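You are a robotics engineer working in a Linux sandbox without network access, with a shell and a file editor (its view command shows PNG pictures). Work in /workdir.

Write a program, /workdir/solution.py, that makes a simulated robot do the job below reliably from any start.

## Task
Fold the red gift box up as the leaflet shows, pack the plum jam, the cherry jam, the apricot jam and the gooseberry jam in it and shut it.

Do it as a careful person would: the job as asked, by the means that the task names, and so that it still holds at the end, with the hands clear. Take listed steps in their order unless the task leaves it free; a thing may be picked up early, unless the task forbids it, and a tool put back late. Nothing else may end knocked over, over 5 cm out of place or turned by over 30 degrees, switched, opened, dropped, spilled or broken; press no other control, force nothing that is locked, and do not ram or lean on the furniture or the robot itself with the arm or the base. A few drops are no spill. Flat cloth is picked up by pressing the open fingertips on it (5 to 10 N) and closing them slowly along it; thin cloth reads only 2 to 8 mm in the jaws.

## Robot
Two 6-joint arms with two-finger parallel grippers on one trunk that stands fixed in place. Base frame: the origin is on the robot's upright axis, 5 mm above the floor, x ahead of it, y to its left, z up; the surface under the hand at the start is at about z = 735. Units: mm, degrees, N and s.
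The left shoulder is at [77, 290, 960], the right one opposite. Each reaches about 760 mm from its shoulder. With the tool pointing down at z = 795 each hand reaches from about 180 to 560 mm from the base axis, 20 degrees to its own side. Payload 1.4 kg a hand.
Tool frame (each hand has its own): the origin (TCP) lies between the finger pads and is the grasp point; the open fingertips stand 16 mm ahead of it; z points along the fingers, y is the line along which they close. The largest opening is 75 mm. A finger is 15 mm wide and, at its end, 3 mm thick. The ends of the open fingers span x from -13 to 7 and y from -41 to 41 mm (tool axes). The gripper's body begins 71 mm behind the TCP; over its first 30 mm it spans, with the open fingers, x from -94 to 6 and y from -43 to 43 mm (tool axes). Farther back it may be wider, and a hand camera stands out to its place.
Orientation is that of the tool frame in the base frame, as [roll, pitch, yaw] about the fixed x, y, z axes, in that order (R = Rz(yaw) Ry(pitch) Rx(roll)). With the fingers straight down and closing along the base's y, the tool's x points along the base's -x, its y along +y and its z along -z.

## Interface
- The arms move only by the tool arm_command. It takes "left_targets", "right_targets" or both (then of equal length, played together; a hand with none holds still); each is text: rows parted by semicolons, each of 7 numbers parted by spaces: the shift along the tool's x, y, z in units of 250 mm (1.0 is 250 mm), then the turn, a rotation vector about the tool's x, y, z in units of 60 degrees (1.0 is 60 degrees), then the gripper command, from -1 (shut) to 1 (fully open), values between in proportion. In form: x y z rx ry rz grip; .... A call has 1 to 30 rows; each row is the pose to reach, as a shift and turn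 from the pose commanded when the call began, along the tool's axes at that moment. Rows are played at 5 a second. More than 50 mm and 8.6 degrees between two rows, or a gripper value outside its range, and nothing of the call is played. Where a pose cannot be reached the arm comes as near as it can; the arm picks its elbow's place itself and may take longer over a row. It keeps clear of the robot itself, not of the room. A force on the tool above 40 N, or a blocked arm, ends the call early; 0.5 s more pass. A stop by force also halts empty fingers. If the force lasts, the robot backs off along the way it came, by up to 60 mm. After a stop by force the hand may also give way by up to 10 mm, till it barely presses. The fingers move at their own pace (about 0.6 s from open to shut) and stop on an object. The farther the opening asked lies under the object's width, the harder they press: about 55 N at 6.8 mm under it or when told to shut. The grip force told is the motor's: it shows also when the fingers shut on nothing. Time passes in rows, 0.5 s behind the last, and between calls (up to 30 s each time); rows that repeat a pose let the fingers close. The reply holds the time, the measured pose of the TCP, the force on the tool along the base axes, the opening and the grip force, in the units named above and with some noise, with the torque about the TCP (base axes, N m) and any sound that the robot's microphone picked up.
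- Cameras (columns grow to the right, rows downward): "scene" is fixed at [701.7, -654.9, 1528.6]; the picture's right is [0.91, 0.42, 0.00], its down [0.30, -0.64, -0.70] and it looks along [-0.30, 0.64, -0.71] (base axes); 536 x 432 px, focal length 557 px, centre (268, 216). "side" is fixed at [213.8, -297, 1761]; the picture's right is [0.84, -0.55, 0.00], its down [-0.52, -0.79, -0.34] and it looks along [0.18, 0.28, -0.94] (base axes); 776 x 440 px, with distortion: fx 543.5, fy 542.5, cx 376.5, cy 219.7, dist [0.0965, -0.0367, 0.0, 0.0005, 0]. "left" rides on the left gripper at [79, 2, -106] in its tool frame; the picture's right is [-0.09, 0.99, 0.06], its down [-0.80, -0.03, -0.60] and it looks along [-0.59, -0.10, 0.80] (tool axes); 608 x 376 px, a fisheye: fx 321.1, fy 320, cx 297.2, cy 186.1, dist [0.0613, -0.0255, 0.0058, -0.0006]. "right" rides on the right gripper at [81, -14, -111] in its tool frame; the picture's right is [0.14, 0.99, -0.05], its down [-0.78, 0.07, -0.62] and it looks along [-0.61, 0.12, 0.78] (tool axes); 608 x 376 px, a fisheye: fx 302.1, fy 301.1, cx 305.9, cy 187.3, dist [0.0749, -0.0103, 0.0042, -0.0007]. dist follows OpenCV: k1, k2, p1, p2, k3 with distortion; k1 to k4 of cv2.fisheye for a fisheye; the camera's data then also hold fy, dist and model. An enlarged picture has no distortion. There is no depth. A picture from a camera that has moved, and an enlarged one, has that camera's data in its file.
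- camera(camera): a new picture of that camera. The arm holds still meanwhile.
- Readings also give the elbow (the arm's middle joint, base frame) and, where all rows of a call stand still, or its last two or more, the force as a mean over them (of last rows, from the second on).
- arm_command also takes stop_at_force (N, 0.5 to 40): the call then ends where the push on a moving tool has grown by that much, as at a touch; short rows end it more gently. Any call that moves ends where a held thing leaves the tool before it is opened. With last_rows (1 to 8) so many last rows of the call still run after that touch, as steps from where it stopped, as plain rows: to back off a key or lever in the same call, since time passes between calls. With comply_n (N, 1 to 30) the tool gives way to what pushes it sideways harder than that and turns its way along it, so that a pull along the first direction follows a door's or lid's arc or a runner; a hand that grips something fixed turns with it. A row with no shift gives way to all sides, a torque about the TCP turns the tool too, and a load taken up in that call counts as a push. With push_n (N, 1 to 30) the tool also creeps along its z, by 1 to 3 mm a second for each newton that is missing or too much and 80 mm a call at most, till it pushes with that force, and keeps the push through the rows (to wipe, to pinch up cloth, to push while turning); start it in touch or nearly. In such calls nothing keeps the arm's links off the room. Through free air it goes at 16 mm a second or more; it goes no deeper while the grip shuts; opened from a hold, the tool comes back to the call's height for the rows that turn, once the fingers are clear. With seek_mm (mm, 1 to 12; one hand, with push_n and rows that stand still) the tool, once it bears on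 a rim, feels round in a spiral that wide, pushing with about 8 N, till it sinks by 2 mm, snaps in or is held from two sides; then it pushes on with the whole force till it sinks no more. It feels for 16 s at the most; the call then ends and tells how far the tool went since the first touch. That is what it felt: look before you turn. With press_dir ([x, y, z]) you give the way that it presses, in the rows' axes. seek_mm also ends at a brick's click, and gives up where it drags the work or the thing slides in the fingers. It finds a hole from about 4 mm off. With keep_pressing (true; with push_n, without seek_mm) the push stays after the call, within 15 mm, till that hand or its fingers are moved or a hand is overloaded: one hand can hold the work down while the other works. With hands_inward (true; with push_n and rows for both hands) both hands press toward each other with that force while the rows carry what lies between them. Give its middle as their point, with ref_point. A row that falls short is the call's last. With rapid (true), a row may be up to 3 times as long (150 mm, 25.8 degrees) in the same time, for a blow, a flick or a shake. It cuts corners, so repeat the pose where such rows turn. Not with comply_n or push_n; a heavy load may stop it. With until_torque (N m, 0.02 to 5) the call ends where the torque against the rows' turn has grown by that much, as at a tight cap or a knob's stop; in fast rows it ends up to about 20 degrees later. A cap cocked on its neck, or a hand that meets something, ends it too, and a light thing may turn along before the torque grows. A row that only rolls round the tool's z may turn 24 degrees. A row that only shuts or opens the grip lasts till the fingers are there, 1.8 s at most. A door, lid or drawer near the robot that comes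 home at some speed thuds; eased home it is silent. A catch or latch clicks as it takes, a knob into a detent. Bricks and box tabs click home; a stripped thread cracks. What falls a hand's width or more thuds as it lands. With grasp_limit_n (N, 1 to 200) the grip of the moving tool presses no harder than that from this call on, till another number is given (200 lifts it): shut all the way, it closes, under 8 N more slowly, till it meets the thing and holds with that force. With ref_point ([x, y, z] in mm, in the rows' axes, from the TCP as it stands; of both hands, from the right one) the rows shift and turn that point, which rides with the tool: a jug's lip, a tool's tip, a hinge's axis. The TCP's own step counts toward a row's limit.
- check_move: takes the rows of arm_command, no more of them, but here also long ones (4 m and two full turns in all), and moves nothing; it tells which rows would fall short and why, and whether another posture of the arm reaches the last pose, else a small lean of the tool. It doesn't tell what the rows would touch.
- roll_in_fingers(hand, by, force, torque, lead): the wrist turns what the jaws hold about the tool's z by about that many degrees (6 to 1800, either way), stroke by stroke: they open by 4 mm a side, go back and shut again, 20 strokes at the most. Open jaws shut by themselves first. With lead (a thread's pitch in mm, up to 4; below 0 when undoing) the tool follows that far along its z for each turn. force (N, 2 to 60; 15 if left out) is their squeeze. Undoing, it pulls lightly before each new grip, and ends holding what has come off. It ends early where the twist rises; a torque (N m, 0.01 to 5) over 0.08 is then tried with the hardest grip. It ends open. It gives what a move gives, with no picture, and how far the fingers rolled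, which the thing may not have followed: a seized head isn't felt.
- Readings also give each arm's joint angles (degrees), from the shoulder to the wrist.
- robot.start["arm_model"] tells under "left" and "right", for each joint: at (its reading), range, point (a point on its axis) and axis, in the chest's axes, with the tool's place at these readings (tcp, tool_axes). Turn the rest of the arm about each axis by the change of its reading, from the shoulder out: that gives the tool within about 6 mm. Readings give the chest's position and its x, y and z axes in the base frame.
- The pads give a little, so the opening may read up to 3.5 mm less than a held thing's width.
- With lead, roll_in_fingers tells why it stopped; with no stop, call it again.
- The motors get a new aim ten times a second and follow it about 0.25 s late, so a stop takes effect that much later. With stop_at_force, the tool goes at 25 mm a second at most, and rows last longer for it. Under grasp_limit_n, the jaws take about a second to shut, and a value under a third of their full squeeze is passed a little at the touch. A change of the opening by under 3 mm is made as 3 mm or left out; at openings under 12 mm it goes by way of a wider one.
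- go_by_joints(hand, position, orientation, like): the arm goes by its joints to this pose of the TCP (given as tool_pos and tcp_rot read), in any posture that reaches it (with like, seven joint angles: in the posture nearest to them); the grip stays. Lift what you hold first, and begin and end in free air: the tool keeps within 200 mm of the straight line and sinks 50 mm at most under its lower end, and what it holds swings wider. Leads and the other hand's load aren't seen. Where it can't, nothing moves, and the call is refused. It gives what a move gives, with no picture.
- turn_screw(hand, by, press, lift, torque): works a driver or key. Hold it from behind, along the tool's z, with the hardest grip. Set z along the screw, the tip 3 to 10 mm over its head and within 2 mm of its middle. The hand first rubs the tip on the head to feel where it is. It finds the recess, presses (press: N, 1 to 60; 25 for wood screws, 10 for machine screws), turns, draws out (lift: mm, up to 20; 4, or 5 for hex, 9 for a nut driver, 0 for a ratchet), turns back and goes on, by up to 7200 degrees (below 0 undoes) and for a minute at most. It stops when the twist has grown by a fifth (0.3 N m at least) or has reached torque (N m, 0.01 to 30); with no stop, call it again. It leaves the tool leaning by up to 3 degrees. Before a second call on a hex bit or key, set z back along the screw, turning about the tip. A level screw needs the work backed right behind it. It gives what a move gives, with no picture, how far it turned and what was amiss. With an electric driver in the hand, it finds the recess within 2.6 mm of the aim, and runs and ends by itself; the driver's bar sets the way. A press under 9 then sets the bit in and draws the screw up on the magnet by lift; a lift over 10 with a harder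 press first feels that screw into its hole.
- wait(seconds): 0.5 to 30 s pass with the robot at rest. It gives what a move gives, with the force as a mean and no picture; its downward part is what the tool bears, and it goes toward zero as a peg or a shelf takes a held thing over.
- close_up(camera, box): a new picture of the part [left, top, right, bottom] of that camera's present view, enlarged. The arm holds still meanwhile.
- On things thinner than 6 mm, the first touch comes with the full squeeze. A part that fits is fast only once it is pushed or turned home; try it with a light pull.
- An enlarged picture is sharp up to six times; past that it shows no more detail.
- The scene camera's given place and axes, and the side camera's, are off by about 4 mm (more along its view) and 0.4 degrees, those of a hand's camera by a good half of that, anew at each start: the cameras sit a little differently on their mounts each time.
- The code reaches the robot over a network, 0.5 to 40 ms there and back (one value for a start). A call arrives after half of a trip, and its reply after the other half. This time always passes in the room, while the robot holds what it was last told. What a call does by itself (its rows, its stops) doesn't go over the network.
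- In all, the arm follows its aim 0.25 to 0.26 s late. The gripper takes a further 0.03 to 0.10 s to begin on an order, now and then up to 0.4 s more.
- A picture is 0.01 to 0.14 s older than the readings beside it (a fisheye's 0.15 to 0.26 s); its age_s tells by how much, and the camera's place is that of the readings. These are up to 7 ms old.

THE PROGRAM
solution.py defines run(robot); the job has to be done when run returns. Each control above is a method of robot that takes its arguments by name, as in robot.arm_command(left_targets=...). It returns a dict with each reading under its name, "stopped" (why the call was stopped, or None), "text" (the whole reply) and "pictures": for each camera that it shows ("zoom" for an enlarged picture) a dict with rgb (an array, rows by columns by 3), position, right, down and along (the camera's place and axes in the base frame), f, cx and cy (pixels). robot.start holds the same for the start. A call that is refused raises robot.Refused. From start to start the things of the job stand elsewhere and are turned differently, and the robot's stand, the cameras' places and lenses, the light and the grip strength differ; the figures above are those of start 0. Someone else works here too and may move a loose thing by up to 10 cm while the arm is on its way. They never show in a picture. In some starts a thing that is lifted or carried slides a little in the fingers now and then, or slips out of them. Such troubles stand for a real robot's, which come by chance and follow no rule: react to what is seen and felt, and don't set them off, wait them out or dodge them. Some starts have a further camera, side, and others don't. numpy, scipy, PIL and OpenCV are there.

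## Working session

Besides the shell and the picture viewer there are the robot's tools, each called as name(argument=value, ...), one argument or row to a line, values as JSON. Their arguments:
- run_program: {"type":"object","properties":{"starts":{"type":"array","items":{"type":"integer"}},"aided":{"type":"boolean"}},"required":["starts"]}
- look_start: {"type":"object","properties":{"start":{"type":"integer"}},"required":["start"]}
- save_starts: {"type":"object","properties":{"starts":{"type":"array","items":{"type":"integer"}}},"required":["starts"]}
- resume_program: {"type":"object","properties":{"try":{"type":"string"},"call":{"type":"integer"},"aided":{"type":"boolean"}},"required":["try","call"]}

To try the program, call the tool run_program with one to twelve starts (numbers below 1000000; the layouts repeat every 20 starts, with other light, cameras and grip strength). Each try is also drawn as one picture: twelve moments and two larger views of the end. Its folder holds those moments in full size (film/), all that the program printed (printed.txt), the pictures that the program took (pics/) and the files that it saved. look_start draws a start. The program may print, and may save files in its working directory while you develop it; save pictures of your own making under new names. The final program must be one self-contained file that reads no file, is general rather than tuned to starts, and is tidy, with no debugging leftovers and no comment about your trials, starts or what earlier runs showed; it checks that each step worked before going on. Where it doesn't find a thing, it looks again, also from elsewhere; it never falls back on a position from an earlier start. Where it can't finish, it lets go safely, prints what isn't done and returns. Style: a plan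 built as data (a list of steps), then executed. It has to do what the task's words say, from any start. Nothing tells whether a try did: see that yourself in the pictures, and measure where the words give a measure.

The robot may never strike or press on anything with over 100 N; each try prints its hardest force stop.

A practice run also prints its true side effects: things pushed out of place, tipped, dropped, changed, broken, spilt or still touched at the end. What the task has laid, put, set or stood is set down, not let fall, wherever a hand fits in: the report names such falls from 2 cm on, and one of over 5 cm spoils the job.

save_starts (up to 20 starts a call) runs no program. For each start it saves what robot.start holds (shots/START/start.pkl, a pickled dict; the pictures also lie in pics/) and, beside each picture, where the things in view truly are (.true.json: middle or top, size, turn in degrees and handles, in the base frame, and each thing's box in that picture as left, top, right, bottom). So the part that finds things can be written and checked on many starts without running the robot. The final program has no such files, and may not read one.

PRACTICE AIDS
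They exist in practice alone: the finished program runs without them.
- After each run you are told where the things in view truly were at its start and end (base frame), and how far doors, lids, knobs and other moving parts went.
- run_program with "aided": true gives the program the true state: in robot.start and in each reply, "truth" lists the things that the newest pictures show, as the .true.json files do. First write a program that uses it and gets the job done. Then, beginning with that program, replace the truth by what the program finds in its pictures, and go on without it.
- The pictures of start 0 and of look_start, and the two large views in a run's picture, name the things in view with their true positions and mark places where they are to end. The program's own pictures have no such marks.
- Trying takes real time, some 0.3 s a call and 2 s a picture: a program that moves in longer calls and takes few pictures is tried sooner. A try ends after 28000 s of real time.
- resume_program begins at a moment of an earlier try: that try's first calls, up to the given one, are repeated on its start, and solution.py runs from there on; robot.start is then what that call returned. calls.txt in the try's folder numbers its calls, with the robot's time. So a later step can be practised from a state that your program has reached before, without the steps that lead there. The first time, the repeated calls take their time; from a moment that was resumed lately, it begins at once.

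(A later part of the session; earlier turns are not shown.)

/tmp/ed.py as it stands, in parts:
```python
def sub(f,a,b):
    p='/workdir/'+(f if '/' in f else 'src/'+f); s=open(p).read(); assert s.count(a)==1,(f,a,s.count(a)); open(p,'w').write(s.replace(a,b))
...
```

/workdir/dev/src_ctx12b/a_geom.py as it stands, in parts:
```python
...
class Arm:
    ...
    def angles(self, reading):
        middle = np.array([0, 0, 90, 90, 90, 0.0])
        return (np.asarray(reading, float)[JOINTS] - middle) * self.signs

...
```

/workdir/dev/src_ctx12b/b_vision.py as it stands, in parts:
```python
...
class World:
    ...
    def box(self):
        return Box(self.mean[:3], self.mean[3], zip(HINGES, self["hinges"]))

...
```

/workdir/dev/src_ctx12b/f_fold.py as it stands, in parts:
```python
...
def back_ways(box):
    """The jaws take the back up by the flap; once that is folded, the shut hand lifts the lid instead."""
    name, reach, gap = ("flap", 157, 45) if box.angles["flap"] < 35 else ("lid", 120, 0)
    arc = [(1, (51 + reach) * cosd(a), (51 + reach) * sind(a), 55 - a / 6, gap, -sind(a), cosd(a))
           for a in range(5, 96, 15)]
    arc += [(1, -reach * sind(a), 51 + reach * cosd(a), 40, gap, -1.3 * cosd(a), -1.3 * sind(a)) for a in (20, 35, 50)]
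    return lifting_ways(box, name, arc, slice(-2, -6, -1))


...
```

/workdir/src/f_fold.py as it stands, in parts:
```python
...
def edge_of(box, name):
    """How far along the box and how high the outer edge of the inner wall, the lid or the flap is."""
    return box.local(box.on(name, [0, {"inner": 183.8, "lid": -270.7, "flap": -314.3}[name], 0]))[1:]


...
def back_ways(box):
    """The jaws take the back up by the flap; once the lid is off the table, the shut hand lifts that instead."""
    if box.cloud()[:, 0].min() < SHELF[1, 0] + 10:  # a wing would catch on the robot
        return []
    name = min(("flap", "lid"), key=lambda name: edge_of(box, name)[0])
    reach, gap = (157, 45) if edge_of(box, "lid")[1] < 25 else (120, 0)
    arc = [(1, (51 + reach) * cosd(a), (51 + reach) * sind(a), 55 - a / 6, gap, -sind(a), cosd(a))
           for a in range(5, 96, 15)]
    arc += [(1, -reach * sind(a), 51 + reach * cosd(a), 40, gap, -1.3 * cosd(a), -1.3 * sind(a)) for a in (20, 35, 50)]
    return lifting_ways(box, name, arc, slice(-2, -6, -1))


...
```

```bash
cd /workdir; python3 - <<'E'
exec(open('/workdir/ed.py').read())
sub('src/f_fold.py','''    """The jaws take the back up by the flap; once the lid is off the table, the shut hand lifts that instead."""
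''','''    """The jaws take the back up by the flap; once that is folded, the shut hand lifts the lid instead."""
''')
sub('src/f_fold.py','''    name = min(("flap", "lid"), key=lambda name: edge_of(box, name)[0])
    reach, gap = (157, 45) if edge_of(box, "lid")[1] < 25 else (120, 0)
''','''    name, reach, gap = ("flap", 157, 45) if box.angles["flap"] < 35 else ("lid", 120, 0)
''')
E
sh mk.sh x24; diff -r dev/src_ctx12b src; cat src/g_pack.py
```

```text
diff -r dev/src_ctx12b/f_fold.py src/f_fold.py
94a95,96
>     if box.cloud()[:, 0].min() < SHELF[1, 0] + 10:  # a wing would catch on the robot
>         return []
261a264
>         """Open so wide that the wall can't wedge itself between the jaws as it unrolls."""
263c266
<         self.move(hand, self.where(hand).but(gap=50), rest=2)
---
>         self.move(hand, self.where(hand).but(gap=68), rest=2)
282a286,287
>         if self.clicks == clicks:
>             self.back_out(hand, "the tabs don't click home")
# ---------------------------------------------------------------- packing

SLOTS = [(-31, -29), (33, -29), (-35, 25), (35, 25)]
LIFT = 75.0
TILTS = (15, 25, 33, 40, 47, 52, 57)


def straddle(box, outer, inner, finger, push=0, press=0):
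    """One fingertip at each point; the outer (1) or the inner one (-1) pushes to the front and presses down."""
    front, x = box.axes[:, 1], -box.axes[:, 0]
    sign = np.sign((outer - inner) @ front)
    y = sign * unit(outer - inner)
    aim = Aim((outer + inner) / 2, np.column_stack([x, y, np.cross(x, y)]), norm(outer - inner))
    return aim.by(finger * sign).but(force=push * front - press * Z)


def shutting_aims(box):
    """The right hand rears the back wall and bows the lid; the left one tucks the flap in and lowers the lid."""
    def lid(angle, reach, off=2):
        return box.bent({"back": 90, "lid": angle}).on("lid", [0, -127.8 - reach, -off])

    def flap(angle, bend):
        return box.bent({"back": 90, "lid": angle, "flap": bend}).on("flap", [0, -300, -2])

    rear = [straddle(box, box.at(0, -79, z), lid(angle, reach), 1, push)
            for z, angle, reach, push in ((28, 30, 54, 4), (36, 45, 60, 5), (40, 58, 64, 4))]
    rear = [rear[0].shifted(box.axes @ shift) for shift in ([0, -135, 40], [0, -115, 0], [0, -50, 0])] + rear
    bow = [straddle(box, box.at(0, v, 40), lid(angle, 66), -1, 1, 2.5) for v, angle in ((-81, 59), (-79, 62))]
    tuck = [straddle(box, flap(62, bend), lid(62, 118, off), 1, -push)
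            for bend, off, push in ((box.angles["flap"] - 20, 14, 0), (70, 8, 1), (95, 5, 3), (122, 2, 5))]
    tuck = [tuck[0].shifted(box.axes @ shift) for shift in ([0, 40, 25], [0, 0, 15])] + tuck
    free = straddle(box, box.at(0, 88, 72), lid(78, 118), -1, 0, 2)
    lower = [straddle(box, flap(78, 118), lid(78, 118), 1, -5, 2), free, free.but(point=lid(90, 118), force=-Z)]
    return rear, bow, tuck, lower


class Packer(Folder):
    """The robot, filling the box and shutting it."""

    def grip(self, hand, tilt, centre, gap, yaws):
        """The way to hold a jar at `centre` with the fingers at a tilt, and its room; its style is the yaw."""
        bearing = self.bearing(hand, centre)
        centre = centre + 9 * Z * (tilt > 50)  # keeps the hand's camera off the table
        tools = ((yaw, pointing(yaw, tilt, yaw)) for yaw in sorted(yaws, key=lambda yaw: abs(wrap(yaw - bearing))))
        ways = (Way(hand, [Aim(centre + tool @ TIP + share * LIFT * Z, tool, gap) for share in (1, 0.5, 0)], style=yaw)
                for yaw, tool in tools)
        return self.choose(ways, spare=PANELS, ample=2 * AMPLE)

    def free_slots(self, box, *_):
        """For each slot, the nearest spot in the box that is clear of the packed jars; the least shifted first."""
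        width, height = self.jar_size
        spots = np.array([spot for spot in itertools.product(range(-55, 56, 2), range(-41, 38, 2))
                          if all(norm(points.mean(0)[:2] - spot) > width + 10 for points in self.cargo.values())])
        shifts = cdist(SLOTS, spots.reshape(-1, 2))
        return [box.at(*spots[row.argmin()], HALF_CARD + height / 2)
                for row in sorted(filter(len, shifts), key=lambda row: row.min() // 15)]

    def free_spots(self, box, centre, hand, radius=450, air=50):
        """Spots on the table, about `radius` from a hand's arm, with some air round them; near ones first."""
        (width, height), grid = self.jar_size, TABLE[np.all(TABLE % 30 == 0, 1)]
        spots = grid[(abs(norm(grid - self.arms[hand].foot[:2]) - radius) < 40)
                     & (grid[:, 0] > self.table_edge + 120) & (abs(grid[:, 1]) < 310)]
        free = cdist(spots, self.obstacles(PANELS)[:, :2]).min(1)
        order = np.argsort(norm(spots - centre[:2]) / 8 - np.minimum(free, air))
        return [np.r_[spots[k], box.place[2] - HALF_CARD + height / 2] for k in order[:4] if free[k] > width / 2 + 18]

    def carries(self, jar, hand):
        """The tilt and the yaws to take a jar with, the tilt to set it down with, and where; the best first."""
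        tilt, heading = jar[3:5]
        if not tilt:
            yaws = self.bearing(hand, jar[:3]) + np.arange(-30, 31, 15)
            return ([(tilt, yaws, tilt, self.free_slots) for tilt in TILTS[:3]]
                    + [(tilt, yaws, min(tilt, 52), self.free_spots) for tilt in TILTS])
        anywhere = partial(self.free_spots, radius=380, air=130)
        return ([(before, [heading + about], after, goals) for goals in (self.free_slots, anywhere)
                 for before, about, after in ((47, 180, -30), (40, 180, -33), (-30, 0, 47))]
                + [(tilt, heading + np.arange(0, 360, 90), tilt, anywhere) for tilt in TILTS])

    def carrying_way(self, box, jar, gap):
        """The way to carry a jar into the box, taking it with the fingers opened to `gap`, and its room.

        One that is too far away is first brought nearer; one that has fallen over is stood up,
        or laid down with its lid toward the arm.
        """
        most, best = 0, None
        for choices in zip(*(self.carries(jar, hand) for hand in HANDS)):
            for hand, (before, yaws, after, goals) in zip(HANDS, choices):
                room, pick = self.grip(hand, before, jar[:3], gap, yaws)
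                if best and best.style != (goals == self.free_slots, before == after) and most > 3:
                    return most - 1, best
                for goal in goals(box, jar[:3], hand) if room > most else ():
                    bearing = self.bearing(hand, goal)
                    turns = bearing + np.arange(-120, 121, 15)
                    if jar[3] and before == after:
                        turns = turns[np.argsort(cosd(jar[4] + turns - pick.style - bearing))[:6]]
                    there, place = self.grip(hand, after, goal, self.jar_size[0] + 10, turns)
                    if min(room, there) > most:
                        most = min(room, there)
                        best = pick._replace(back=place.aims, style=(goals == self.free_slots, before == after))
                    if most > AMPLE + 2:
                        return most - 1, best
        return most - 1, best

    def fetching_way(self, name, jar):
        """The way to carry a jar, after sliding the box away from it if need be."""
        def plan(box):
            hull = self.things.pop(name)
            found = self.carrying_way(box, jar, OPEN)
            self.things[name] = hull
            return found

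        if self.cargo.pop(name, None) is None:
            way = self.arrange(plan)
            del self.things[name]
        elif not (way := self.carrying_way(self.world.box, jar, self.jar_size[0] + 10)[1]):
            raise NoRoom("the fingers can't get round the jar where it fell")
        return way

    def pack(self, name):
        """Carry a jar into the box, or to where it is easier to take; if it can't be set down there, put it back."""
        if self.berth:  # the folding is over, and the fingers have to go between the jars
            self.berth = 0
            self.find_jars()
        if name not in self.jars:  # the open lid may hide it
            aside = self.world.box.pose + 70 * Y
            if aside[1] < WORK[1] + 180 and self.clearance(self.world.box.moved(aside)) > -7 and not self.lost:
                self.slide(aside)
            raise Trouble("the jar isn't in sight")
        jar = self.jars.pop(name)
        hand, (above, _, pick), (*_, place), *_ = self.fetching_way(name, jar)
        self.travel(hand, above, grasp_limit_n=200)
        pick = pick.shifted(self.spot_jar(hand, jar) - jar[:3])
        for height in (42, 0):
            self.move(hand, pick.shifted(height * Z), stride=10)
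            self.settle(hand)
        self.move(hand, pick, jaws=0, rest=4)
        if not self.jar_size.min() - 8 < self.gap(hand) < self.jar_size.max() + 6:
            self.move(hand, pick, rest=2)
            self.move(hand, pick.shifted(LIFT * Z))
            raise Trouble(f"the {name} jam isn't between the fingers")
        self.carrying, self.lifted = hand, name
        try:
            self.move(hand, pick.shifted(LIFT * Z).but(gap=place.gap), jaws=0)
            self.set_down(hand, place)
            self.jars[name] = np.r_[place.tcp, jar[3:]]
        finally:
            if self.carrying:
                self.set_down(hand, pick, insist=True)

    def set_down(self, hand, place, insist=False):
        """Lower a jar till it stands, and let go; one that has slid down in the fingers lands early."""
        above = place.shifted(LIFT * Z)
        self.travel(hand, above, insist, jaws=0)
        self.move(hand, place.shifted(48 * Z), jaws=0)
        self.settle(hand, jaws=0)
        for height in (28, 14, 0):
            self.move(hand, place.shifted(height * Z).but(force=-2 * Z), jaws=0, stride=5, rest=2)
            early = self.where(hand).tcp[2] - place.tcp[2]
            if early > height + 6:
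                break
        if early > self.jar_size[1] - 3 and not insist:
            self.move(hand, above, jaws=0)
            raise Trouble("something is in the jar's way")
        if early > 6:
            place = place.shifted(early * Z)
            self.move(hand, place.but(force=-2 * Z), jaws=0)
        self.trace("down", hand)
        self.carrying = self.lifted = None
        self.move(hand, place, rest=2)
        self.move(hand, above)

    def shutting_way(self, box):
        rear, bow, tuck, lower = shutting_aims(box)
        room, way = self.choose([Way("right", rear + bow)], ridge_pins)
        return min(room, self.room("left", tuck + lower, bow[-1])), way

    def shut(self):
        ridge = self.arrange(self.shutting_way).hold
        rear, bow, tuck, lower = shutting_aims(self.world.box)
        front = self.world.box.axes[:, 1]
        self.pin("left", ridge)
        self.travel("right", rear[0])
        self.follow("right", rear[1:] + bow[:1])
        self.move("left", ridge.shifted(3 * Z), ridge.backed(70))
        self.move("right", bow[1], stride=8)
        self.settle("right")
        self.move("left", *tuck[:2])
        self.follow("left", tuck[2:], stride=6)
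        self.move("right", bow[1].by(-bow[1].finger).but(force=5 * front))
        self.follow("left", lower[:1], stride=6)
        self.move("right", bow[1].shifted(-5 * front))
        self.follow("left", lower[1:], stride=6)
        home = lower[-1]
        for press in (4, 8, 14, 22):
            if self.where("left", home.finger).point[2] > home.point[2]:
                self.move("left", home.but(force=-press * Z))
                self.trace(press, "left")
        self.move("right", bow[1].shifted(70 * Z - 15 * front))
```

resume_program(
  try="097_start2014",
  call=777,
  aided=true,
)

```text
start 2014: the program ran to its end; ended at 1494 s after 44 calls; force stops 0; side effects: none; picture: runs/100_start2014/film.png
truly, at the start (base frame, mm): red gift box middle [258.0, 101.0, 735.0], turned 176.0 degrees; plum jam middle [521.0, 6.0, 763.0], turned 99.0 degrees; red gift box inside top [257.0, 100.0, 737.0], turned 176.0 degrees; cherry jam middle [492.0, 224.0, 763.0], turned 63.0 degrees; apricot jam middle [514.0, 139.0, 763.0], turned -86.0 degrees; gooseberry jam middle [504.0, 81.0, 763.0], turned -111.0 degrees; red gift box back wall middle [250.0, -1.0, 735.0], turned to -0.0 degrees (shut 90.0, open 0.0); red gift box lid middle [243.0, -98.0, 735.0], turned to 0.0 degrees (shut 90.0, open 0.0); red gift box left back ear middle [367.0, -9.0, 735.0], turned to 0.0 degrees (shut 90.0, open 0.0); red gift box left lid wing middle [349.0, -108.0, 735.0], turned to 0.0 degrees (shut 90.0, open 0.0); red gift box right back ear middle [134.0, 8.0, 735.0], turned to 0.0 degrees (shut 90.0, open 0.0); red gift box right lid wing middle [137.0, -93.0, 735.0], turned to 0.0 degrees (shut 90.0, open 0.0); red gift box left side middle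 [374.0, 93.0, 735.0], turned to 0.0 degrees (shut 90.0, open 0.0); red gift box lid flap middle [237.0, -190.0, 735.0], turned to 0.0 degrees (shut 90.0, open 0.0); red gift box right side middle [141.0, 110.0, 735.0], turned to 0.0 degrees (shut 90.0, open 0.0); red gift box inner wall middle [269.0, 260.0, 735.0], turned to -0.0 degrees (shut 90.0, open 0.0)
truly, at the end (base frame, mm): red gift box middle [366.0, -47.0, 736.0], turned 175.0 degrees; plum jam middle [522.0, 6.0, 763.0], turned 99.0 degrees; red gift box inside top [365.0, -49.0, 737.0], turned 175.0 degrees; cherry jam middle [494.0, 224.0, 763.0], turned 62.0 degrees; apricot jam middle [516.0, 139.0, 763.0], turned -86.0 degrees; gooseberry jam middle [505.0, 81.0, 763.0], turned -111.0 degrees; red gift box lid flap middle [340.0, -338.0, 735.0], turned to 0.0 degrees (shut 90.0, open 0.0); red gift box lid middle [348.0, -245.0, 736.0], turned to -0.0 degrees (shut 90.0, open 0.0); red gift box right lid wing middle [242.0, -239.0, 736.0], turned to 0.1 degrees (shut 90.0, open 0.0); red gift box left lid wing middle [454.0, -258.0, 736.0], turned to 0.1 degrees (shut 90.0, open 0.0); red gift box back wall middle [356.0, -149.0, 736.0], turned to 0.0 degrees (shut 90.0, open 0.0); red gift box right back ear middle [296.0, -118.0, 761.0], turned to 83.2 degrees (shut 90.0, open 0.0); red gift box left back ear middle [421.0, -130.0, 760.0], turned to 80.3 degrees (shut 90.0, open 0.0); jam board middle [507.0, 124.0, 738.0], turned -88.0 degrees; red gift box right side middle [274.0, -39.0, 761.0], turned to 89.3 degrees (shut 90.0, open 0.0); red gift box right front ear middle [310.0, 32.0, 761.0], turned to 89.6 degrees (shut 90.0, open 0.0)
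truly, parts that move: red gift box back wall turns from 90 (shut) to 0 (open) degrees: -0 at the start, -3 to 0.3 on the way, 0 at the end; red gift box lid turns from 90 (shut) to 0 (open) degrees: 0 at the start, -0.1 to 2.2 on the way, -0 at the end; red gift box left back ear turns from 90 (shut) to 0 (open) degrees: 0 at the start, -9.9 to 138.8 on the way, 80.3 at the end; red gift box left lid wing turns from 90 (shut) to 0 (open) degrees: 0 at the start, 0 to 0.1 on the way, 0.1 at the end; red gift box right back ear turns from 90 (shut) to 0 (open) degrees: 0 at the start, -9.5 to 140.3 on the way, 83.2 at the end; red gift box right lid wing turns from 90 (shut) to 0 (open) degrees: 0 at the start, 0 to 0.1 on the way, 0.1 at the end; red gift box left side turns from 90 (shut) to 0 (open) degrees: 0 at the start, 0 to 139.4 on the way, 91.2 at the end; red gift box lid flap turns from 90 (shut) to 0 (open) degrees: 0 at the start, 0 to 0 on the way, 0 at the end
True 07:37:12 90s []
```

resume_program(
  try="097_start2037",
  call=585,
  aided=true,
)

```text
start 2037: the program ran to its end; ended at 1142 s after 86 calls; force stops 0; side effects: none; picture: runs/101_start2037/film.png
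truly, at the start (base frame, mm): red gift box middle [267.0, -5.0, 747.0], turned 175.0 degrees; plum jam middle [469.0, -108.0, 775.0], turned -30.0 degrees; red gift box inside top [267.0, -7.0, 749.0], turned 175.0 degrees; cherry jam middle [484.0, -193.0, 775.0], turned 9.0 degrees; apricot jam middle [485.0, -245.0, 775.0], turned 151.0 degrees; gooseberry jam middle [509.0, -343.0, 775.0], turned -170.0 degrees; red gift box lid flap middle [243.0, -296.0, 747.0], turned to 0.0 degrees (shut 90.0, open 0.0); red gift box left lid wing middle [356.0, -216.0, 747.0], turned to 0.0 degrees (shut 90.0, open 0.0); red gift box lid middle [250.0, -204.0, 747.0], turned to 0.0 degrees (shut 90.0, open 0.0); jam board middle [493.0, -210.0, 750.0], turned 102.0 degrees; red gift box right lid wing middle [144.0, -198.0, 747.0], turned to 0.0 degrees (shut 90.0, open 0.0); red gift box left back ear middle [375.0, -116.0, 747.0], turned to 0.0 degrees (shut 90.0, open 0.0); red gift box back wall middle [258.0, -107.0, 747.0], turned to -0.0 degrees (shut 90.0, open 0.0); red gift box inner wall middle [280.0, 154.0, 747.0], turned to -0.0 degrees (shut 90.0, open 0.0); red gift box wall top middle [278.0, 125.0, 747.0], turned to -0.0 degrees (shut 90.0, open 0.0); red gift box right back ear middle [142.0, -97.0, 747.0], turned to 0.0 degrees (shut 90.0, open 0.0)
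truly, at the end (base frame, mm): red gift box middle [346.0, 70.0, 747.0], turned 165.0 degrees; plum jam middle [474.0, -108.0, 775.0], turned -31.0 degrees; red gift box inside top [346.0, 69.0, 749.0], turned 165.0 degrees; cherry jam middle [487.0, -193.0, 775.0], turned 8.0 degrees; apricot jam middle [487.0, -245.0, 775.0], turned 150.0 degrees; gooseberry jam middle [509.0, -343.0, 775.0], turned -171.0 degrees; red gift box lid flap middle [272.0, -212.0, 747.0], turned to 0.0 degrees (shut 90.0, open 0.0); red gift box right front ear middle [304.0, 157.0, 773.0], turned to 89.6 degrees (shut 90.0, open 0.0); red gift box wall top middle [365.0, 142.0, 798.0], turned to 88.3 degrees (shut 90.0, open 0.0); red gift box front wall middle [366.0, 145.0, 773.0], turned to 89.4 degrees (shut 90.0, open 0.0); red gift box inner wall middle [364.0, 138.0, 773.0], turned to 90.9 degrees (shut 90.0, open 0.0); jam board middle [496.0, -210.0, 750.0], turned 101.0 degrees; red gift box left lid wing middle [398.0, -152.0, 747.0], turned to 0.1 degrees (shut 90.0, open 0.0); red gift box lid middle [296.0, -122.0, 747.0], turned to -0.0 degrees (shut 90.0, open 0.0); red gift box left front ear middle [425.0, 126.0, 773.0], turned to 89.6 degrees (shut 90.0, open 0.0); red gift box right side middle [257.0, 94.0, 773.0], turned to 89.2 degrees (shut 90.0, open 0.0)
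truly, parts that move: red gift box lid flap turns from 90 (shut) to 0 (open) degrees: 0 at the start, 0 to 0 on the way, 0 at the end; red gift box left lid wing turns from 90 (shut) to 0 (open) degrees: 0 at the start, 0 to 0.1 on the way, 0.1 at the end; red gift box lid turns from 90 (shut) to 0 (open) degrees: 0 at the start, -0.1 to 0.1 on the way, -0 at the end; red gift box right lid wing turns from 90 (shut) to 0 (open) degrees: 0 at the start, 0 to 0.1 on the way, 0.1 at the end; red gift box left back ear turns from 90 (shut) to 0 (open) degrees: 0 at the start, -10.3 to 134.9 on the way, 79.8 at the end; red gift box back wall turns from 90 (shut) to 0 (open) degrees: -0 at the start, -0 to 0.3 on the way, 0 at the end; red gift box inner wall turns from 90 (shut) to 0 (open) degrees: -0 at the start, -0 to 120.3 on the way, 90.9 at the end; red gift box wall top turns from 90 (shut) to 0 (open) degrees: -0 at the start, -0.2 to 89.6 on the way, 88.3 at the end
True 07:51:26 140s []
```

```bash
cd /workdir; for r in 100_start2014 101_start2037; do echo $r; cat runs/$r/log.txt | cut -c1-800; done
```

```text
100_start2014

== 9 roll the front wall over till it locks
: box=365,-48,-5 front=51 top=20 inner=25 LS=91 LFE=88 LBE=81 RS=81 RFE=80 RBE=83 l(-62,122,78 g50)|: front=86 top=21 LFE=90 RS=79 RFE=88 l(-63,63,80 g50)|: front=91 top=40 inner=54 RS=81 RFE=95 l(-64,79,28 g47)|: front=90 top=34 inner=81 RS=82 RFE=93 l(-65,78,27 g38)|: front=89 top=30 inner=104 LBE=80 RS=84 RFE=90 l(-65,78,30 g27)|: front=90 top=38 inner=115 RS=85 l(-64,78,30 g19)|: top=52 inner=122 RS=87 l(-63,74,32 g11)|: RS=88 l(53,73,69 g10)|: box=366,-47,-5 front=91 top=57 l(52,73,68 g8)|: top=58 l(52,73,65 g8)|: front=90 inner=121 l(50,73,62 g8)|: box=365,-47,-5 l(51,74,61 g8)|: top=59 l(50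,75,56 g8)|14: top=70 inner=107 l(50,76,55 g14)|9: inner=106 l(49,76,53 g10)|13: top=69 inner=108 RFE=91 l(50,76,55 g13)|6: top=70 inner=110 RFE=90 l(50,74,55 g9)|  ~ heard: click, click
16: top=88 inner=92 RS=89 l(49,76,52 g16)|
look box=366,-47,-5 front=89 top=89 inner=90 s 0.97 p2.1/-0.0 
cpu 3 [ck 821 9]
101_start2037

== 9 roll the front wall over till it locks
: box=346,71,-15 front=52 top=26 inner=22 LS=83 LFE=82 LBE=80 RS=83 RFE=82 RBE=83 l(-55,118,80 g50)|: front=86 top=27 LS=81 LFE=89 RS=82 RFE=89 l(-56,61,78 g50)|: front=91 top=44 inner=47 LS=82 LFE=97 RFE=98 l(-55,77,30 g47)|: front=90 top=36 inner=80 LS=83 LFE=93 RS=83 RFE=93 l(-55,77,30 g37)|: front=89 top=34 inner=104 LS=84 LFE=89 RS=84 RFE=89 l(-55,77,33 g25)|: top=42 inner=112 LS=86 LFE=90 RS=86 RFE=90 l(-55,77,33 g19)|: front=90 top=54 inner=120 LS=88 RS=88 l(-55,73,35 g11)|:  l(61,74,73 g11)|: top=56 l(60,74,68 g11)|: inner=119 l(60,74,67 g10)|: top=69 inner=108 l(60,73,65 g10)|: top=70 l(58,73,64 g10)|:  l(57,73,61 g10)|14: top=69 l(56,74,60 g14)|9: top=70 l(57,73,60 g10)|13: top=69 l(56,74,60 g13)|6: top=70 inner=109 l(57,73,60 g10)|16:  l(56,75,61 g16)|10:  l(56,73,60 g11)|roll t

look box=346,70,-15 front=53 top=40 inner=70 LS=84 LFE=83 RS=86 RFE=84 s 0.92 p0.2/0.0 
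:  l(-55,84,64 g50)|: front=66 LS=83 LFE=94 RS=85 RFE=86 l(-56,52,60 g50)|: front=77 top=39 inner=72 LS=87 LFE=106 RFE=92 l(-56,83,26 g48)|: front=90 top=49 inner=87 LS=86 LFE=91 RS=86 RFE=91 l(-55,78,17 g37)|: front=89 top=54 inner=105 LFE=90 RFE=90 l(-55,77,16 g23)|: front=90 top=61 inner=118 LS=88 RS=88 l(-55,79,16 g10)|: top=63 inner=116 l(-56,75,27 g10)|:  l(60,74,67 g10)|: top=67 inner=112 l(60,74,67 g10)|: top=78 inner=102 LS=89 RS=89 l(61,74,65 g10)|  ~ heard: click, click
: top=80 inner=100 l(60,73,65 g10)|: top=81 l(58,73,63 g10)|: top=84 inner=97 l(56,74,59 g10)|
look front=89 top=88 inner=91 s 0.91 p0.3/0.0 
cpu 7 [ck 671 9]
```

```bash
cd /workdir; cp -r src dev/src_ctx13; sh mk.sh; cat mk.sh; python3 -c "import ast;ast.parse(open('solution.py').read())"; wc solution.py; grep -n "trace\|open(\|pickle\|truth\|print(" solution.py; awk 'length>120' solution.py | wc -l; python3 -m pyflakes solution.py 2>&1 | head; cp solution.py dev/final_102.py
```

```text
if [ -z "$1" ]; then cat src/*.py | grep -v "self.trace(" > solution.py; else cat src/[a-y]_*.py dev/harness.py dev/$1.py > solution.py; fi
python3 -m py_compile solution.py
  2075  13245 105807 solution.py
2065:                print(f"{step.title}: {trouble}")
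2073:            print("Not done:", "; ".join(step.title for step in PLAN[count:]))
2075:    print("The box is folded, packed and shut.")
0
python3.13: No module named pyflakes
```

run_program(
  starts=[3000,3001,3002,3003,3004,3005,3006,3007,3008,3009],
)

```text
start 3000: the program ran to its end; ended at 2324 s after 1267 calls; force stops 0; side effects: none; picture: runs/102_start3000/film.png
truly, at the start (base frame, mm): red gift box middle [324.0, 86.0, 736.0], turned 172.0 degrees; plum jam middle [549.0, 5.0, 762.0], turned -7.0 degrees; red gift box inside top [324.0, 84.0, 738.0], turned 172.0 degrees; cherry jam middle [508.0, -134.0, 762.0], turned -163.0 degrees; apricot jam middle [525.0, -67.0, 762.0], turned -78.0 degrees; gooseberry jam middle [574.0, 80.0, 762.0], turned -99.0 degrees; red gift box left lid wing middle [399.0, -130.0, 736.0], turned to 0.0 degrees (shut 90.0, open 0.0); red gift box lid middle [294.0, -111.0, 736.0], turned to 0.0 degrees (shut 90.0, open 0.0); red gift box lid flap middle [281.0, -202.0, 736.0], turned to 0.0 degrees (shut 90.0, open 0.0); red gift box left back ear middle [425.0, -32.0, 736.0], turned to 0.0 degrees (shut 90.0, open 0.0); red gift box back wall middle [309.0, -15.0, 736.0], turned to -0.0 degrees (shut 90.0, open 0.0); red gift box right lid wing middle [189.0, -98.0, 736.0], turned to 0.0 degrees (shut 90.0, open 0.0); red gift box front wall middle [339.0, 187.0, 736.0], turned to -0.0 degrees (shut 90.0, open 0.0); red gift box wall top middle [343.0, 216.0, 736.0], turned to -0.0 degrees (shut 90.0, open 0.0); red gift box right front ear middle [223.0, 205.0, 736.0], turned to -0.0 degrees (shut 90.0, open 0.0); red gift box inner wall middle [347.0, 244.0, 736.0], turned to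 -0.0 degrees (shut 90.0, open 0.0)
truly, at the end (base frame, mm): red gift box middle [365.0, -11.0, 736.0], turned 172.0 degrees; plum jam middle [324.0, -44.0, 757.0], turned -9.0 degrees; red gift box inside top [365.0, -13.0, 738.0], turned 172.0 degrees; cherry jam middle [391.0, -46.0, 757.0], turned -71.0 degrees; apricot jam middle [329.0, 25.0, 757.0], turned -140.0 degrees; gooseberry jam middle [396.0, 15.0, 757.0], turned 170.0 degrees; red gift box back wall middle [354.0, -88.0, 762.0], turned to 87.6 degrees (shut 90.0, open 0.0); red gift box right back ear middle [292.0, -75.0, 762.0], turned to 89.7 degrees (shut 90.0, open 0.0); red gift box right front ear middle [313.0, 71.0, 762.0], turned to 89.6 degrees (shut 90.0, open 0.0); red gift box left back ear middle [417.0, -92.0, 761.0], turned to 90.5 degrees (shut 90.0, open 0.0); red gift box wall top middle [375.0, 62.0, 787.0], turned to 86.7 degrees (shut 90.0, open 0.0); red gift box front wall middle [376.0, 65.0, 762.0], turned to 89.4 degrees (shut 90.0, open 0.0); red gift box inner wall middle [375.0, 58.0, 762.0], turned to 92.5 degrees (shut 90.0, open 0.0); red gift box lid flap middle [374.0, 54.0, 768.0], turned to 88.0 degrees (shut 90.0, open 0.0)
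truly, parts that move: red gift box left lid wing turns from 90 (shut) to 0 (open) degrees: 0 at the start, 0 to 172 on the way, 99.9 at the end; red gift box lid turns from 90 (shut) to 0 (open) degrees: 0 at the start, -0.1 to 91.6 on the way, 91.6 at the end; red gift box lid flap turns from 90 (shut) to 0 (open) degrees: 0 at the start, 0 to 115.6 on the way, 88 at the end; red gift box left back ear turns from 90 (shut) to 0 (open) degrees: 0 at the start, -12.9 to 172 on the way, 90.5 at the end; red gift box back wall turns from 90 (shut) to 0 (open) degrees: -0 at the start, -0.3 to 90.8 on the way, 87.6 at the end; red gift box right lid wing turns from 90 (shut) to 0 (open) degrees: 0 at the start, 0 to 172 on the way, 99.1 at the end; red gift box front wall turns from 90 (shut) to 0 (open) degrees: -0 at the start, -1.1 to 91.8 on the way, 89.4 at the end; red gift box wall top turns from 90 (shut) to 0 (open) degrees: -0 at the start, -0.1 to 87.7 on the way, 86.7 at the end
roll the front wall over till it locks: the creases are still too stiff
The box is folded, packed and shut.

start 3001: the program ran to its end; ended at 2302 s after 1288 calls; force stops 0; side effects: none; picture: runs/102_start3001/film.png
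truly, at the start (base frame, mm): red gift box middle [309.0, -135.0, 738.0], turned -174.0 degrees; plum jam middle [514.0, -102.0, 764.0], turned -155.0 degrees; red gift box inside top [309.0, -137.0, 739.0], turned -174.0 degrees; cherry jam middle [527.0, -22.0, 764.0], turned 135.0 degrees; apricot jam middle [500.0, -177.0, 764.0], turned 175.0 degrees; gooseberry jam middle [527.0, 50.0, 764.0], turned -23.0 degrees; red gift box inner wall middle [292.0, 23.0, 738.0], turned to -0.0 degrees (shut 90.0, open 0.0); red gift box wall top middle [295.0, -5.0, 738.0], turned to -0.0 degrees (shut 90.0, open 0.0); red gift box front wall middle [298.0, -34.0, 738.0], turned to -0.0 degrees (shut 90.0, open 0.0); red gift box right front ear middle [182.0, -46.0, 738.0], turned to -0.0 degrees (shut 90.0, open 0.0); red gift box back wall middle [320.0, -237.0, 738.0], turned to -0.0 degrees (shut 90.0, open 0.0); red gift box left front ear middle [414.0, -21.0, 738.0], turned to -0.0 degrees (shut 90.0, open 0.0); red gift box lid middle [331.0, -333.0, 738.0], turned to 0.0 degrees (shut 90.0, open 0.0); red gift box left back ear middle [437.0, -224.0, 738.0], turned to 0.0 degrees (shut 90.0, open 0.0); red gift box right back ear middle [204.0, -249.0, 738.0], turned to 0.0 degrees (shut 90.0, open 0.0); red gift box right side middle [193.0, -148.0, 738.0], turned to 0.0 degrees (shut 90.0, open 0.0)
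truly, at the end (base frame, mm): red gift box middle [345.0, -17.0, 738.0], turned 174.0 degrees; plum jam middle [371.0, -53.0, 758.0], turned -82.0 degrees; red gift box inside top [344.0, -18.0, 739.0], turned 174.0 degrees; cherry jam middle [303.0, -37.0, 758.0], turned 130.0 degrees; apricot jam middle [307.0, 13.0, 758.0], turned 179.0 degrees; gooseberry jam middle [372.0, 16.0, 758.0], turned -82.0 degrees; red gift box back wall middle [336.0, -94.0, 764.0], turned to 87.6 degrees (shut 90.0, open 0.0); red gift box right back ear middle [274.0, -83.0, 764.0], turned to 89.8 degrees (shut 90.0, open 0.0); red gift box left back ear middle [399.0, -96.0, 763.0], turned to 90.0 degrees (shut 90.0, open 0.0); red gift box wall top middle [353.0, 57.0, 789.0], turned to 89.1 degrees (shut 90.0, open 0.0); red gift box right front ear middle [290.0, 63.0, 764.0], turned to 89.6 degrees (shut 90.0, open 0.0); red gift box front wall middle [353.0, 60.0, 764.0], turned to 89.4 degrees (shut 90.0, open 0.0); red gift box inner wall middle [352.0, 53.0, 764.0], turned to 90.1 degrees (shut 90.0, open 0.0); red gift box lid flap middle [352.0, 48.0, 767.0], turned to 87.0 degrees (shut 90.0, open 0.0)
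truly, parts that move: red gift box inner wall turns from 90 (shut) to 0 (open) degrees: -0 at the start, -0 to 121.2 on the way, 90.1 at the end; red gift box wall top turns from 90 (shut) to 0 (open) degrees: -0 at the start, -0.3 to 90.6 on the way, 89.1 at the end; red gift box front wall turns from 90 (shut) to 0 (open) degrees: -0 at the start, -1.1 to 92.1 on the way, 89.4 at the end; red gift box right front ear turns from 90 (shut) to 0 (open) degrees: -0 at the start, -17.4 to 129.7 on the way, 89.6 at the end; red gift box back wall turns from 90 (shut) to 0 (open) degrees: -0 at the start, -2.2 to 90.8 on the way, 87.6 at the end; red gift box left front ear turns from 90 (shut) to 0 (open) degrees: -0 at the start, -14.1 to 126.7 on the way, 89.6 at the end; red gift box lid turns from 90 (shut) to 0 (open) degrees: 0 at the start, -0.1 to 92.7 on the way, 92.7 at the end; red gift box left back ear turns from 90 (shut) to 0 (open) degrees: 0 at the start, -14.1 to 172 on the way, 90 at the end
raise the left side: the left arm stopped: stopped in row 1 (left hand): the arm was blocked (hand on something outside); the commanded pose is now the measured one
raise the left side: the left arm stopped: stopped in row 1 (left hand): the arm was blocked (hand on something outside); the commanded pose is now the measured one
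The box is folded, packed and shut.

start 3002: the program ran to its end; ended at 2760 s after 1591 calls; force stops 0; side effects: none; picture: runs/102_start3002/film.png
truly, at the start (base frame, mm): red gift box middle [430.0, -27.0, 746.0], turned 171.0 degrees; plum jam middle [665.0, 123.0, 774.0], turned -128.0 degrees; red gift box inside top [430.0, -28.0, 748.0], turned 171.0 degrees; cherry jam middle [643.0, 38.0, 774.0], turned 130.0 degrees; apricot jam middle [658.0, -33.0, 774.0], turned -27.0 degrees; gooseberry jam middle [662.0, -141.0, 774.0], turned 88.0 degrees; red gift box right back ear middle [299.0, -109.0, 746.0], turned to 0.0 degrees (shut 90.0, open 0.0); red gift box right lid wing middle [293.0, -210.0, 746.0], turned to 0.0 degrees (shut 90.0, open 0.0); red gift box back wall middle [414.0, -128.0, 746.0], turned to -0.0 degrees (shut 90.0, open 0.0); red gift box right side middle [314.0, -9.0, 746.0], turned to 0.0 degrees (shut 90.0, open 0.0); red gift box lid middle [399.0, -224.0, 746.0], turned to 0.0 degrees (shut 90.0, open 0.0); red gift box right front ear middle [331.0, 93.0, 746.0], turned to -0.0 degrees (shut 90.0, open 0.0); red gift box lid flap middle [385.0, -315.0, 746.0], turned to 0.0 degrees (shut 90.0, open 0.0); red gift box left back ear middle [530.0, -146.0, 746.0], turned to 0.0 degrees (shut 90.0, open 0.0); red gift box left lid wing middle [504.0, -243.0, 746.0], turned to 0.0 degrees (shut 90.0, open 0.0); red gift box front wall middle [446.0, 74.0, 746.0], turned to -0.0 degrees (shut 90.0, open 0.0)
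truly, at the end (base frame, mm): red gift box middle [368.0, -14.0, 746.0], turned 172.0 degrees; plum jam middle [329.0, -36.0, 769.0], turned 129.0 degrees; red gift box inside top [368.0, -16.0, 748.0], turned 172.0 degrees; cherry jam middle [388.0, -44.0, 769.0], turned 93.0 degrees; apricot jam middle [328.0, 9.0, 769.0], turned 87.0 degrees; gooseberry jam middle [398.0, 2.0, 769.0], turned 146.0 degrees; red gift box back wall middle [357.0, -91.0, 772.0], turned to 87.8 degrees (shut 90.0, open 0.0); red gift box right back ear middle [295.0, -79.0, 772.0], turned to 89.5 degrees (shut 90.0, open 0.0); red gift box left back ear middle [421.0, -95.0, 772.0], turned to 89.5 degrees (shut 90.0, open 0.0); red gift box right front ear middle [316.0, 67.0, 772.0], turned to 89.6 degrees (shut 90.0, open 0.0); red gift box wall top middle [378.0, 59.0, 797.0], turned to 88.7 degrees (shut 90.0, open 0.0); red gift box front wall middle [378.0, 62.0, 772.0], turned to 89.4 degrees (shut 90.0, open 0.0); red gift box inner wall middle [377.0, 55.0, 772.0], turned to 90.5 degrees (shut 90.0, open 0.0); red gift box lid flap middle [376.0, 51.0, 775.0], turned to 87.3 degrees (shut 90.0, open 0.0)
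truly, parts that move: red gift box right back ear turns from 90 (shut) to 0 (open) degrees: 0 at the start, -18.7 to 172 on the way, 89.5 at the end; red gift box right lid wing turns from 90 (shut) to 0 (open) degrees: 0 at the start, 0 to 172 on the way, 99.1 at the end; red gift box back wall turns from 90 (shut) to 0 (open) degrees: -0 at the start, -1 to 90.8 on the way, 87.8 at the end; red gift box right side turns from 90 (shut) to 0 (open) degrees: 0 at the start, 0 to 142.9 on the way, 89.3 at the end; red gift box lid turns from 90 (shut) to 0 (open) degrees: 0 at the start, -0.2 to 92.4 on the way, 92.4 at the end; red gift box right front ear turns from 90 (shut) to 0 (open) degrees: -0 at the start, -18.7 to 136.8 on the way, 89.6 at the end; red gift box lid flap turns from 90 (shut) to 0 (open) degrees: 0 at the start, 0 to 118 on the way, 87.3 at the end; red gift box left back ear turns from 90 (shut) to 0 (open) degrees: 0 at the start, -13.8 to 172 on the way, 89.5 at the end
roll the front wall over till it locks: the creases are still too stiff
pack the plum jam: the left arm stopped: stopped in row 7 (left hand): the held thing left the tool; the commanded pose is now the measured one
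pack the apricot jam: the right arm stopped: stopped in row 1 (right hand): the held thing left the tool; the commanded pose is now the measured one
pack the apricot jam: the right arm stopped: stopped in row 6 (right hand): the held thing left the tool; the commanded pose is now the measured one
The box is folded, packed and shut.

start 3003: the program ran to its end; ended at 2123 s after 1174 calls; force stops 0; side effects: none; picture: runs/102_start3003/film.png
truly, at the start (base frame, mm): red gift box middle [318.0, -25.0, 735.0], turned -178.0 degrees; plum jam middle [503.0, -66.0, 760.0], turned 106.0 degrees; red gift box inside top [318.0, -27.0, 736.0], turned -178.0 degrees; cherry jam middle [516.0, -2.0, 760.0], turned 153.0 degrees; apricot jam middle [513.0, -160.0, 760.0], turned 97.0 degrees; gooseberry jam middle [510.0, 77.0, 760.0], turned 51.0 degrees; red gift box wall top middle [314.0, 106.0, 735.0], turned to -0.0 degrees (shut 90.0, open 0.0); red gift box front wall middle [315.0, 77.0, 735.0], turned to -0.0 degrees (shut 90.0, open 0.0); red gift box inner wall middle [313.0, 135.0, 735.0], turned to -0.0 degrees (shut 90.0, open 0.0); red gift box left front ear middle [432.0, 81.0, 735.0], turned to -0.0 degrees (shut 90.0, open 0.0); red gift box right front ear middle [198.0, 74.0, 735.0], turned to -0.0 degrees (shut 90.0, open 0.0); red gift box left side middle [435.0, -21.0, 735.0], turned to 0.0 degrees (shut 90.0, open 0.0); red gift box right side middle [201.0, -28.0, 735.0], turned to 0.0 degrees (shut 90.0, open 0.0); red gift box back wall middle [321.0, -127.0, 735.0], turned to -0.0 degrees (shut 90.0, open 0.0); red gift box lid middle [324.0, -224.0, 735.0], turned to 0.0 degrees (shut 90.0, open 0.0);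 red gift box right back ear middle [204.0, -130.0, 735.0], turned to 0.0 degrees (shut 90.0, open 0.0)
truly, at the end (base frame, mm): red gift box middle [364.0, 16.0, 735.0], turned -178.0 degrees; plum jam middle [330.0, -19.0, 755.0], turned 125.0 degrees; red gift box inside top [364.0, 14.0, 736.0], turned -178.0 degrees; cherry jam middle [391.0, -16.0, 755.0], turned 88.0 degrees; apricot jam middle [326.0, 36.0, 755.0], turned 177.0 degrees; gooseberry jam middle [390.0, 48.0, 755.0], turned 11.0 degrees; red gift box wall top middle [362.0, 89.0, 786.0], turned to 85.1 degrees (shut 90.0, open 0.0); red gift box front wall middle [362.0, 92.0, 761.0], turned to 89.5 degrees (shut 90.0, open 0.0); red gift box right front ear middle [300.0, 87.0, 760.0], turned to 89.6 degrees (shut 90.0, open 0.0); red gift box inner wall middle [362.0, 85.0, 761.0], turned to 94.1 degrees (shut 90.0, open 0.0); red gift box lid flap middle [362.0, 81.0, 760.0], turned to 85.7 degrees (shut 90.0, open 0.0); red gift box left front ear middle [424.0, 91.0, 761.0], turned to 89.6 degrees (shut 90.0, open 0.0); red gift box right back ear middle [304.0, -59.0, 760.0], turned to 90.3 degrees (shut 90.0, open 0.0); red gift box back wall middle [367.0, -62.0, 761.0], turned to 87.7 degrees (shut 90.0, open 0.0)
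truly, parts that move: red gift box wall top turns from 90 (shut) to 0 (open) degrees: -0 at the start, -0.2 to 89.1 on the way, 85.1 at the end; red gift box front wall turns from 90 (shut) to 0 (open) degrees: -0 at the start, -2.6 to 92.5 on the way, 89.5 at the end; red gift box inner wall turns from 90 (shut) to 0 (open) degrees: -0 at the start, -0 to 123.2 on the way, 94.1 at the end; red gift box left front ear turns from 90 (shut) to 0 (open) degrees: -0 at the start, -8.3 to 141.6 on the way, 89.6 at the end; red gift box right front ear turns from 90 (shut) to 0 (open) degrees: -0 at the start, -10.8 to 133.7 on the way, 89.6 at the end; red gift box left side turns from 90 (shut) to 0 (open) degrees: 0 at the start, 0 to 138.6 on the way, 89.7 at the end; red gift box right side turns from 90 (shut) to 0 (open) degrees: 0 at the start, 0 to 139.8 on the way, 90.3 at the end; red gift box back wall turns from 90 (shut) to 0 (open) degrees: -0 at the start, -1.6 to 90.8 on the way, 87.7 at the end
The box is folded, packed and shut.

start 3004: the program ran to its end; ended at 2231 s after 1232 calls; force stops 0; side effects: none; picture: runs/102_start3004/film.png
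truly, at the start (base frame, mm): red gift box middle [304.0, 98.0, 734.0], turned 158.0 degrees; plum jam middle [554.0, -39.0, 761.0], turned 113.0 degrees; red gift box inside top [303.0, 96.0, 735.0], turned 158.0 degrees; cherry jam middle [523.0, -123.0, 761.0], turned 69.0 degrees; apricot jam middle [557.0, 64.0, 761.0], turned 156.0 degrees; gooseberry jam middle [544.0, 160.0, 761.0], turned -65.0 degrees; red gift box left lid wing middle [326.0, -130.0, 734.0], turned to 0.0 degrees (shut 90.0, open 0.0); red gift box front wall middle [342.0, 192.0, 734.0], turned to -0.0 degrees (shut 90.0, open 0.0); red gift box left back ear middle [374.0, -41.0, 734.0], turned to 0.0 degrees (shut 90.0, open 0.0); red gift box lid middle [228.0, -87.0, 734.0], turned to -0.0 degrees (shut 90.0, open 0.0); red gift box wall top middle [353.0, 219.0, 734.0], turned to -0.0 degrees (shut 90.0, open 0.0); red gift box right side middle [195.0, 142.0, 734.0], turned to 0.0 degrees (shut 90.0, open 0.0); red gift box back wall middle [265.0, 3.0, 734.0], turned to -0.0 degrees (shut 90.0, open 0.0); red gift box right front ear middle [234.0, 237.0, 734.0], turned to -0.0 degrees (shut 90.0, open 0.0); red gift box inner wall middle [364.0, 245.0, 734.0], turned to -0.0 degrees (shut 90.0, open 0.0); red gift box lid flap middle [193.0, -172.0, 734.0], turned to 0.0 degrees (shut 90.0, open 0.0)
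truly, at the end (base frame, mm): red gift box middle [374.0, 56.0, 734.0], turned 175.0 degrees; plum jam middle [333.0, 23.0, 757.0], turned 90.0 degrees; red gift box inside top [373.0, 54.0, 735.0], turned 175.0 degrees; cherry jam middle [404.0, 19.0, 757.0], turned -178.0 degrees; apricot jam middle [335.0, 93.0, 757.0], turned 122.0 degrees; gooseberry jam middle [400.0, 91.0, 757.0], turned -124.0 degrees; red gift box wall top middle [380.0, 129.0, 785.0], turned to 86.5 degrees (shut 90.0, open 0.0); red gift box right front ear middle [317.0, 134.0, 760.0], turned to 89.6 degrees (shut 90.0, open 0.0); red gift box front wall middle [380.0, 132.0, 760.0], turned to 89.4 degrees (shut 90.0, open 0.0); red gift box inner wall middle [379.0, 125.0, 760.0], turned to 92.7 degrees (shut 90.0, open 0.0); red gift box lid flap middle [379.0, 121.0, 765.0], turned to 87.7 degrees (shut 90.0, open 0.0); red gift box left front ear middle [442.0, 124.0, 760.0], turned to 89.6 degrees (shut 90.0, open 0.0); red gift box right side middle [282.0, 63.0, 760.0], turned to 89.5 degrees (shut 90.0, open 0.0); red gift box right lid wing middle [290.0, 59.0, 766.0], turned to 98.9 degrees (shut 90.0, open 0.0); red gift box lid middle [373.0, 49.0, 786.0], turned to 91.9 degrees (shut 90.0, open 0.0)
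truly, parts that move: red gift box left lid wing turns from 90 (shut) to 0 (open) degrees: 0 at the start, 0 to 172 on the way, 98.7 at the end; red gift box front wall turns from 90 (shut) to 0 (open) degrees: -0 at the start, -1.1 to 92.6 on the way, 89.4 at the end; red gift box left back ear turns from 90 (shut) to 0 (open) degrees: 0 at the start, -9 to 172 on the way, 90.4 at the end; red gift box lid turns from 90 (shut) to 0 (open) degrees: -0 at the start, -0.1 to 91.9 on the way, 91.9 at the end; red gift box wall top turns from 90 (shut) to 0 (open) degrees: -0 at the start, -0.2 to 89.3 on the way, 86.5 at the end; red gift box right side turns from 90 (shut) to 0 (open) degrees: 0 at the start, 0 to 141 on the way, 89.5 at the end; red gift box back wall turns from 90 (shut) to 0 (open) degrees: -0 at the start, -1.3 to 90.8 on the way, 87.6 at the end; red gift box right front ear turns from 90 (shut) to 0 (open) degrees: -0 at the start, -13.3 to 137.4 on the way, 89.6 at the end
raise the right side: the left arm stopped: out of reach
The box is folded, packed and shut.

start 3005: the program ran to its end; ended at 2299 s after 1290 calls; force stops 1, the hardest at 40 N; side effects: none; picture: runs/102_start3005/film.png
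truly, at the start (base frame, mm): red gift box middle [335.0, -51.0, 740.0], turned -171.0 degrees; plum jam middle [555.0, -185.0, 765.0], turned -77.0 degrees; red gift box inside top [336.0, -53.0, 741.0], turned -171.0 degrees; cherry jam middle [538.0, -4.0, 765.0], turned 11.0 degrees; apricot jam middle [529.0, 65.0, 765.0], turned -166.0 degrees; gooseberry jam middle [531.0, -124.0, 765.0], turned -52.0 degrees; red gift box back wall middle [352.0, -152.0, 740.0], turned to -0.0 degrees (shut 90.0, open 0.0); red gift box lid middle [368.0, -248.0, 740.0], turned to 0.0 degrees (shut 90.0, open 0.0); red gift box front wall middle [319.0, 50.0, 740.0], turned to -0.0 degrees (shut 90.0, open 0.0); red gift box left back ear middle [468.0, -132.0, 740.0], turned to 0.0 degrees (shut 90.0, open 0.0); red gift box right back ear middle [237.0, -171.0, 740.0], turned to 0.0 degrees (shut 90.0, open 0.0); red gift box wall top middle [314.0, 78.0, 740.0], turned to -0.0 degrees (shut 90.0, open 0.0); red gift box right front ear middle [203.0, 31.0, 740.0], turned to -0.0 degrees (shut 90.0, open 0.0); red gift box inner wall middle [309.0, 106.0, 740.0], turned to -0.0 degrees (shut 90.0, open 0.0); red gift box left lid wing middle [474.0, -233.0, 740.0], turned to 0.0 degrees (shut 90.0, open 0.0); red gift box right lid wing middle [264.0, -268.0, 740.0], turned to 0.0 degrees (shut 90.0, open 0.0)
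truly, at the end (base frame, mm): red gift box middle [358.0, 16.0, 740.0], turned 175.0 degrees; plum jam middle [322.0, -17.0, 760.0], turned -88.0 degrees; red gift box inside top [358.0, 15.0, 741.0], turned 175.0 degrees; cherry jam middle [388.0, -23.0, 760.0], turned 79.0 degrees; apricot jam middle [321.0, 51.0, 760.0], turned 94.0 degrees; gooseberry jam middle [388.0, 33.0, 760.0], turned -41.0 degrees; red gift box wall top middle [364.0, 89.0, 791.0], turned to 87.5 degrees (shut 90.0, open 0.0); red gift box right front ear middle [302.0, 95.0, 765.0], turned to 89.6 degrees (shut 90.0, open 0.0); red gift box front wall middle [364.0, 93.0, 765.0], turned to 89.4 degrees (shut 90.0, open 0.0); red gift box inner wall middle [364.0, 86.0, 766.0], turned to 91.7 degrees (shut 90.0, open 0.0); red gift box lid flap middle [363.0, 81.0, 772.0], turned to 88.1 degrees (shut 90.0, open 0.0); red gift box left front ear middle [426.0, 84.0, 766.0], turned to 89.6 degrees (shut 90.0, open 0.0); red gift box back wall middle [351.0, -61.0, 765.0], turned to 87.5 degrees (shut 90.0, open 0.0); red gift box right back ear middle [289.0, -52.0, 765.0], turned to 89.5 degrees (shut 90.0, open 0.0); red gift box left back ear middle [415.0, -62.0, 766.0], turned to 89.4 degrees (shut 90.0, open 0.0)
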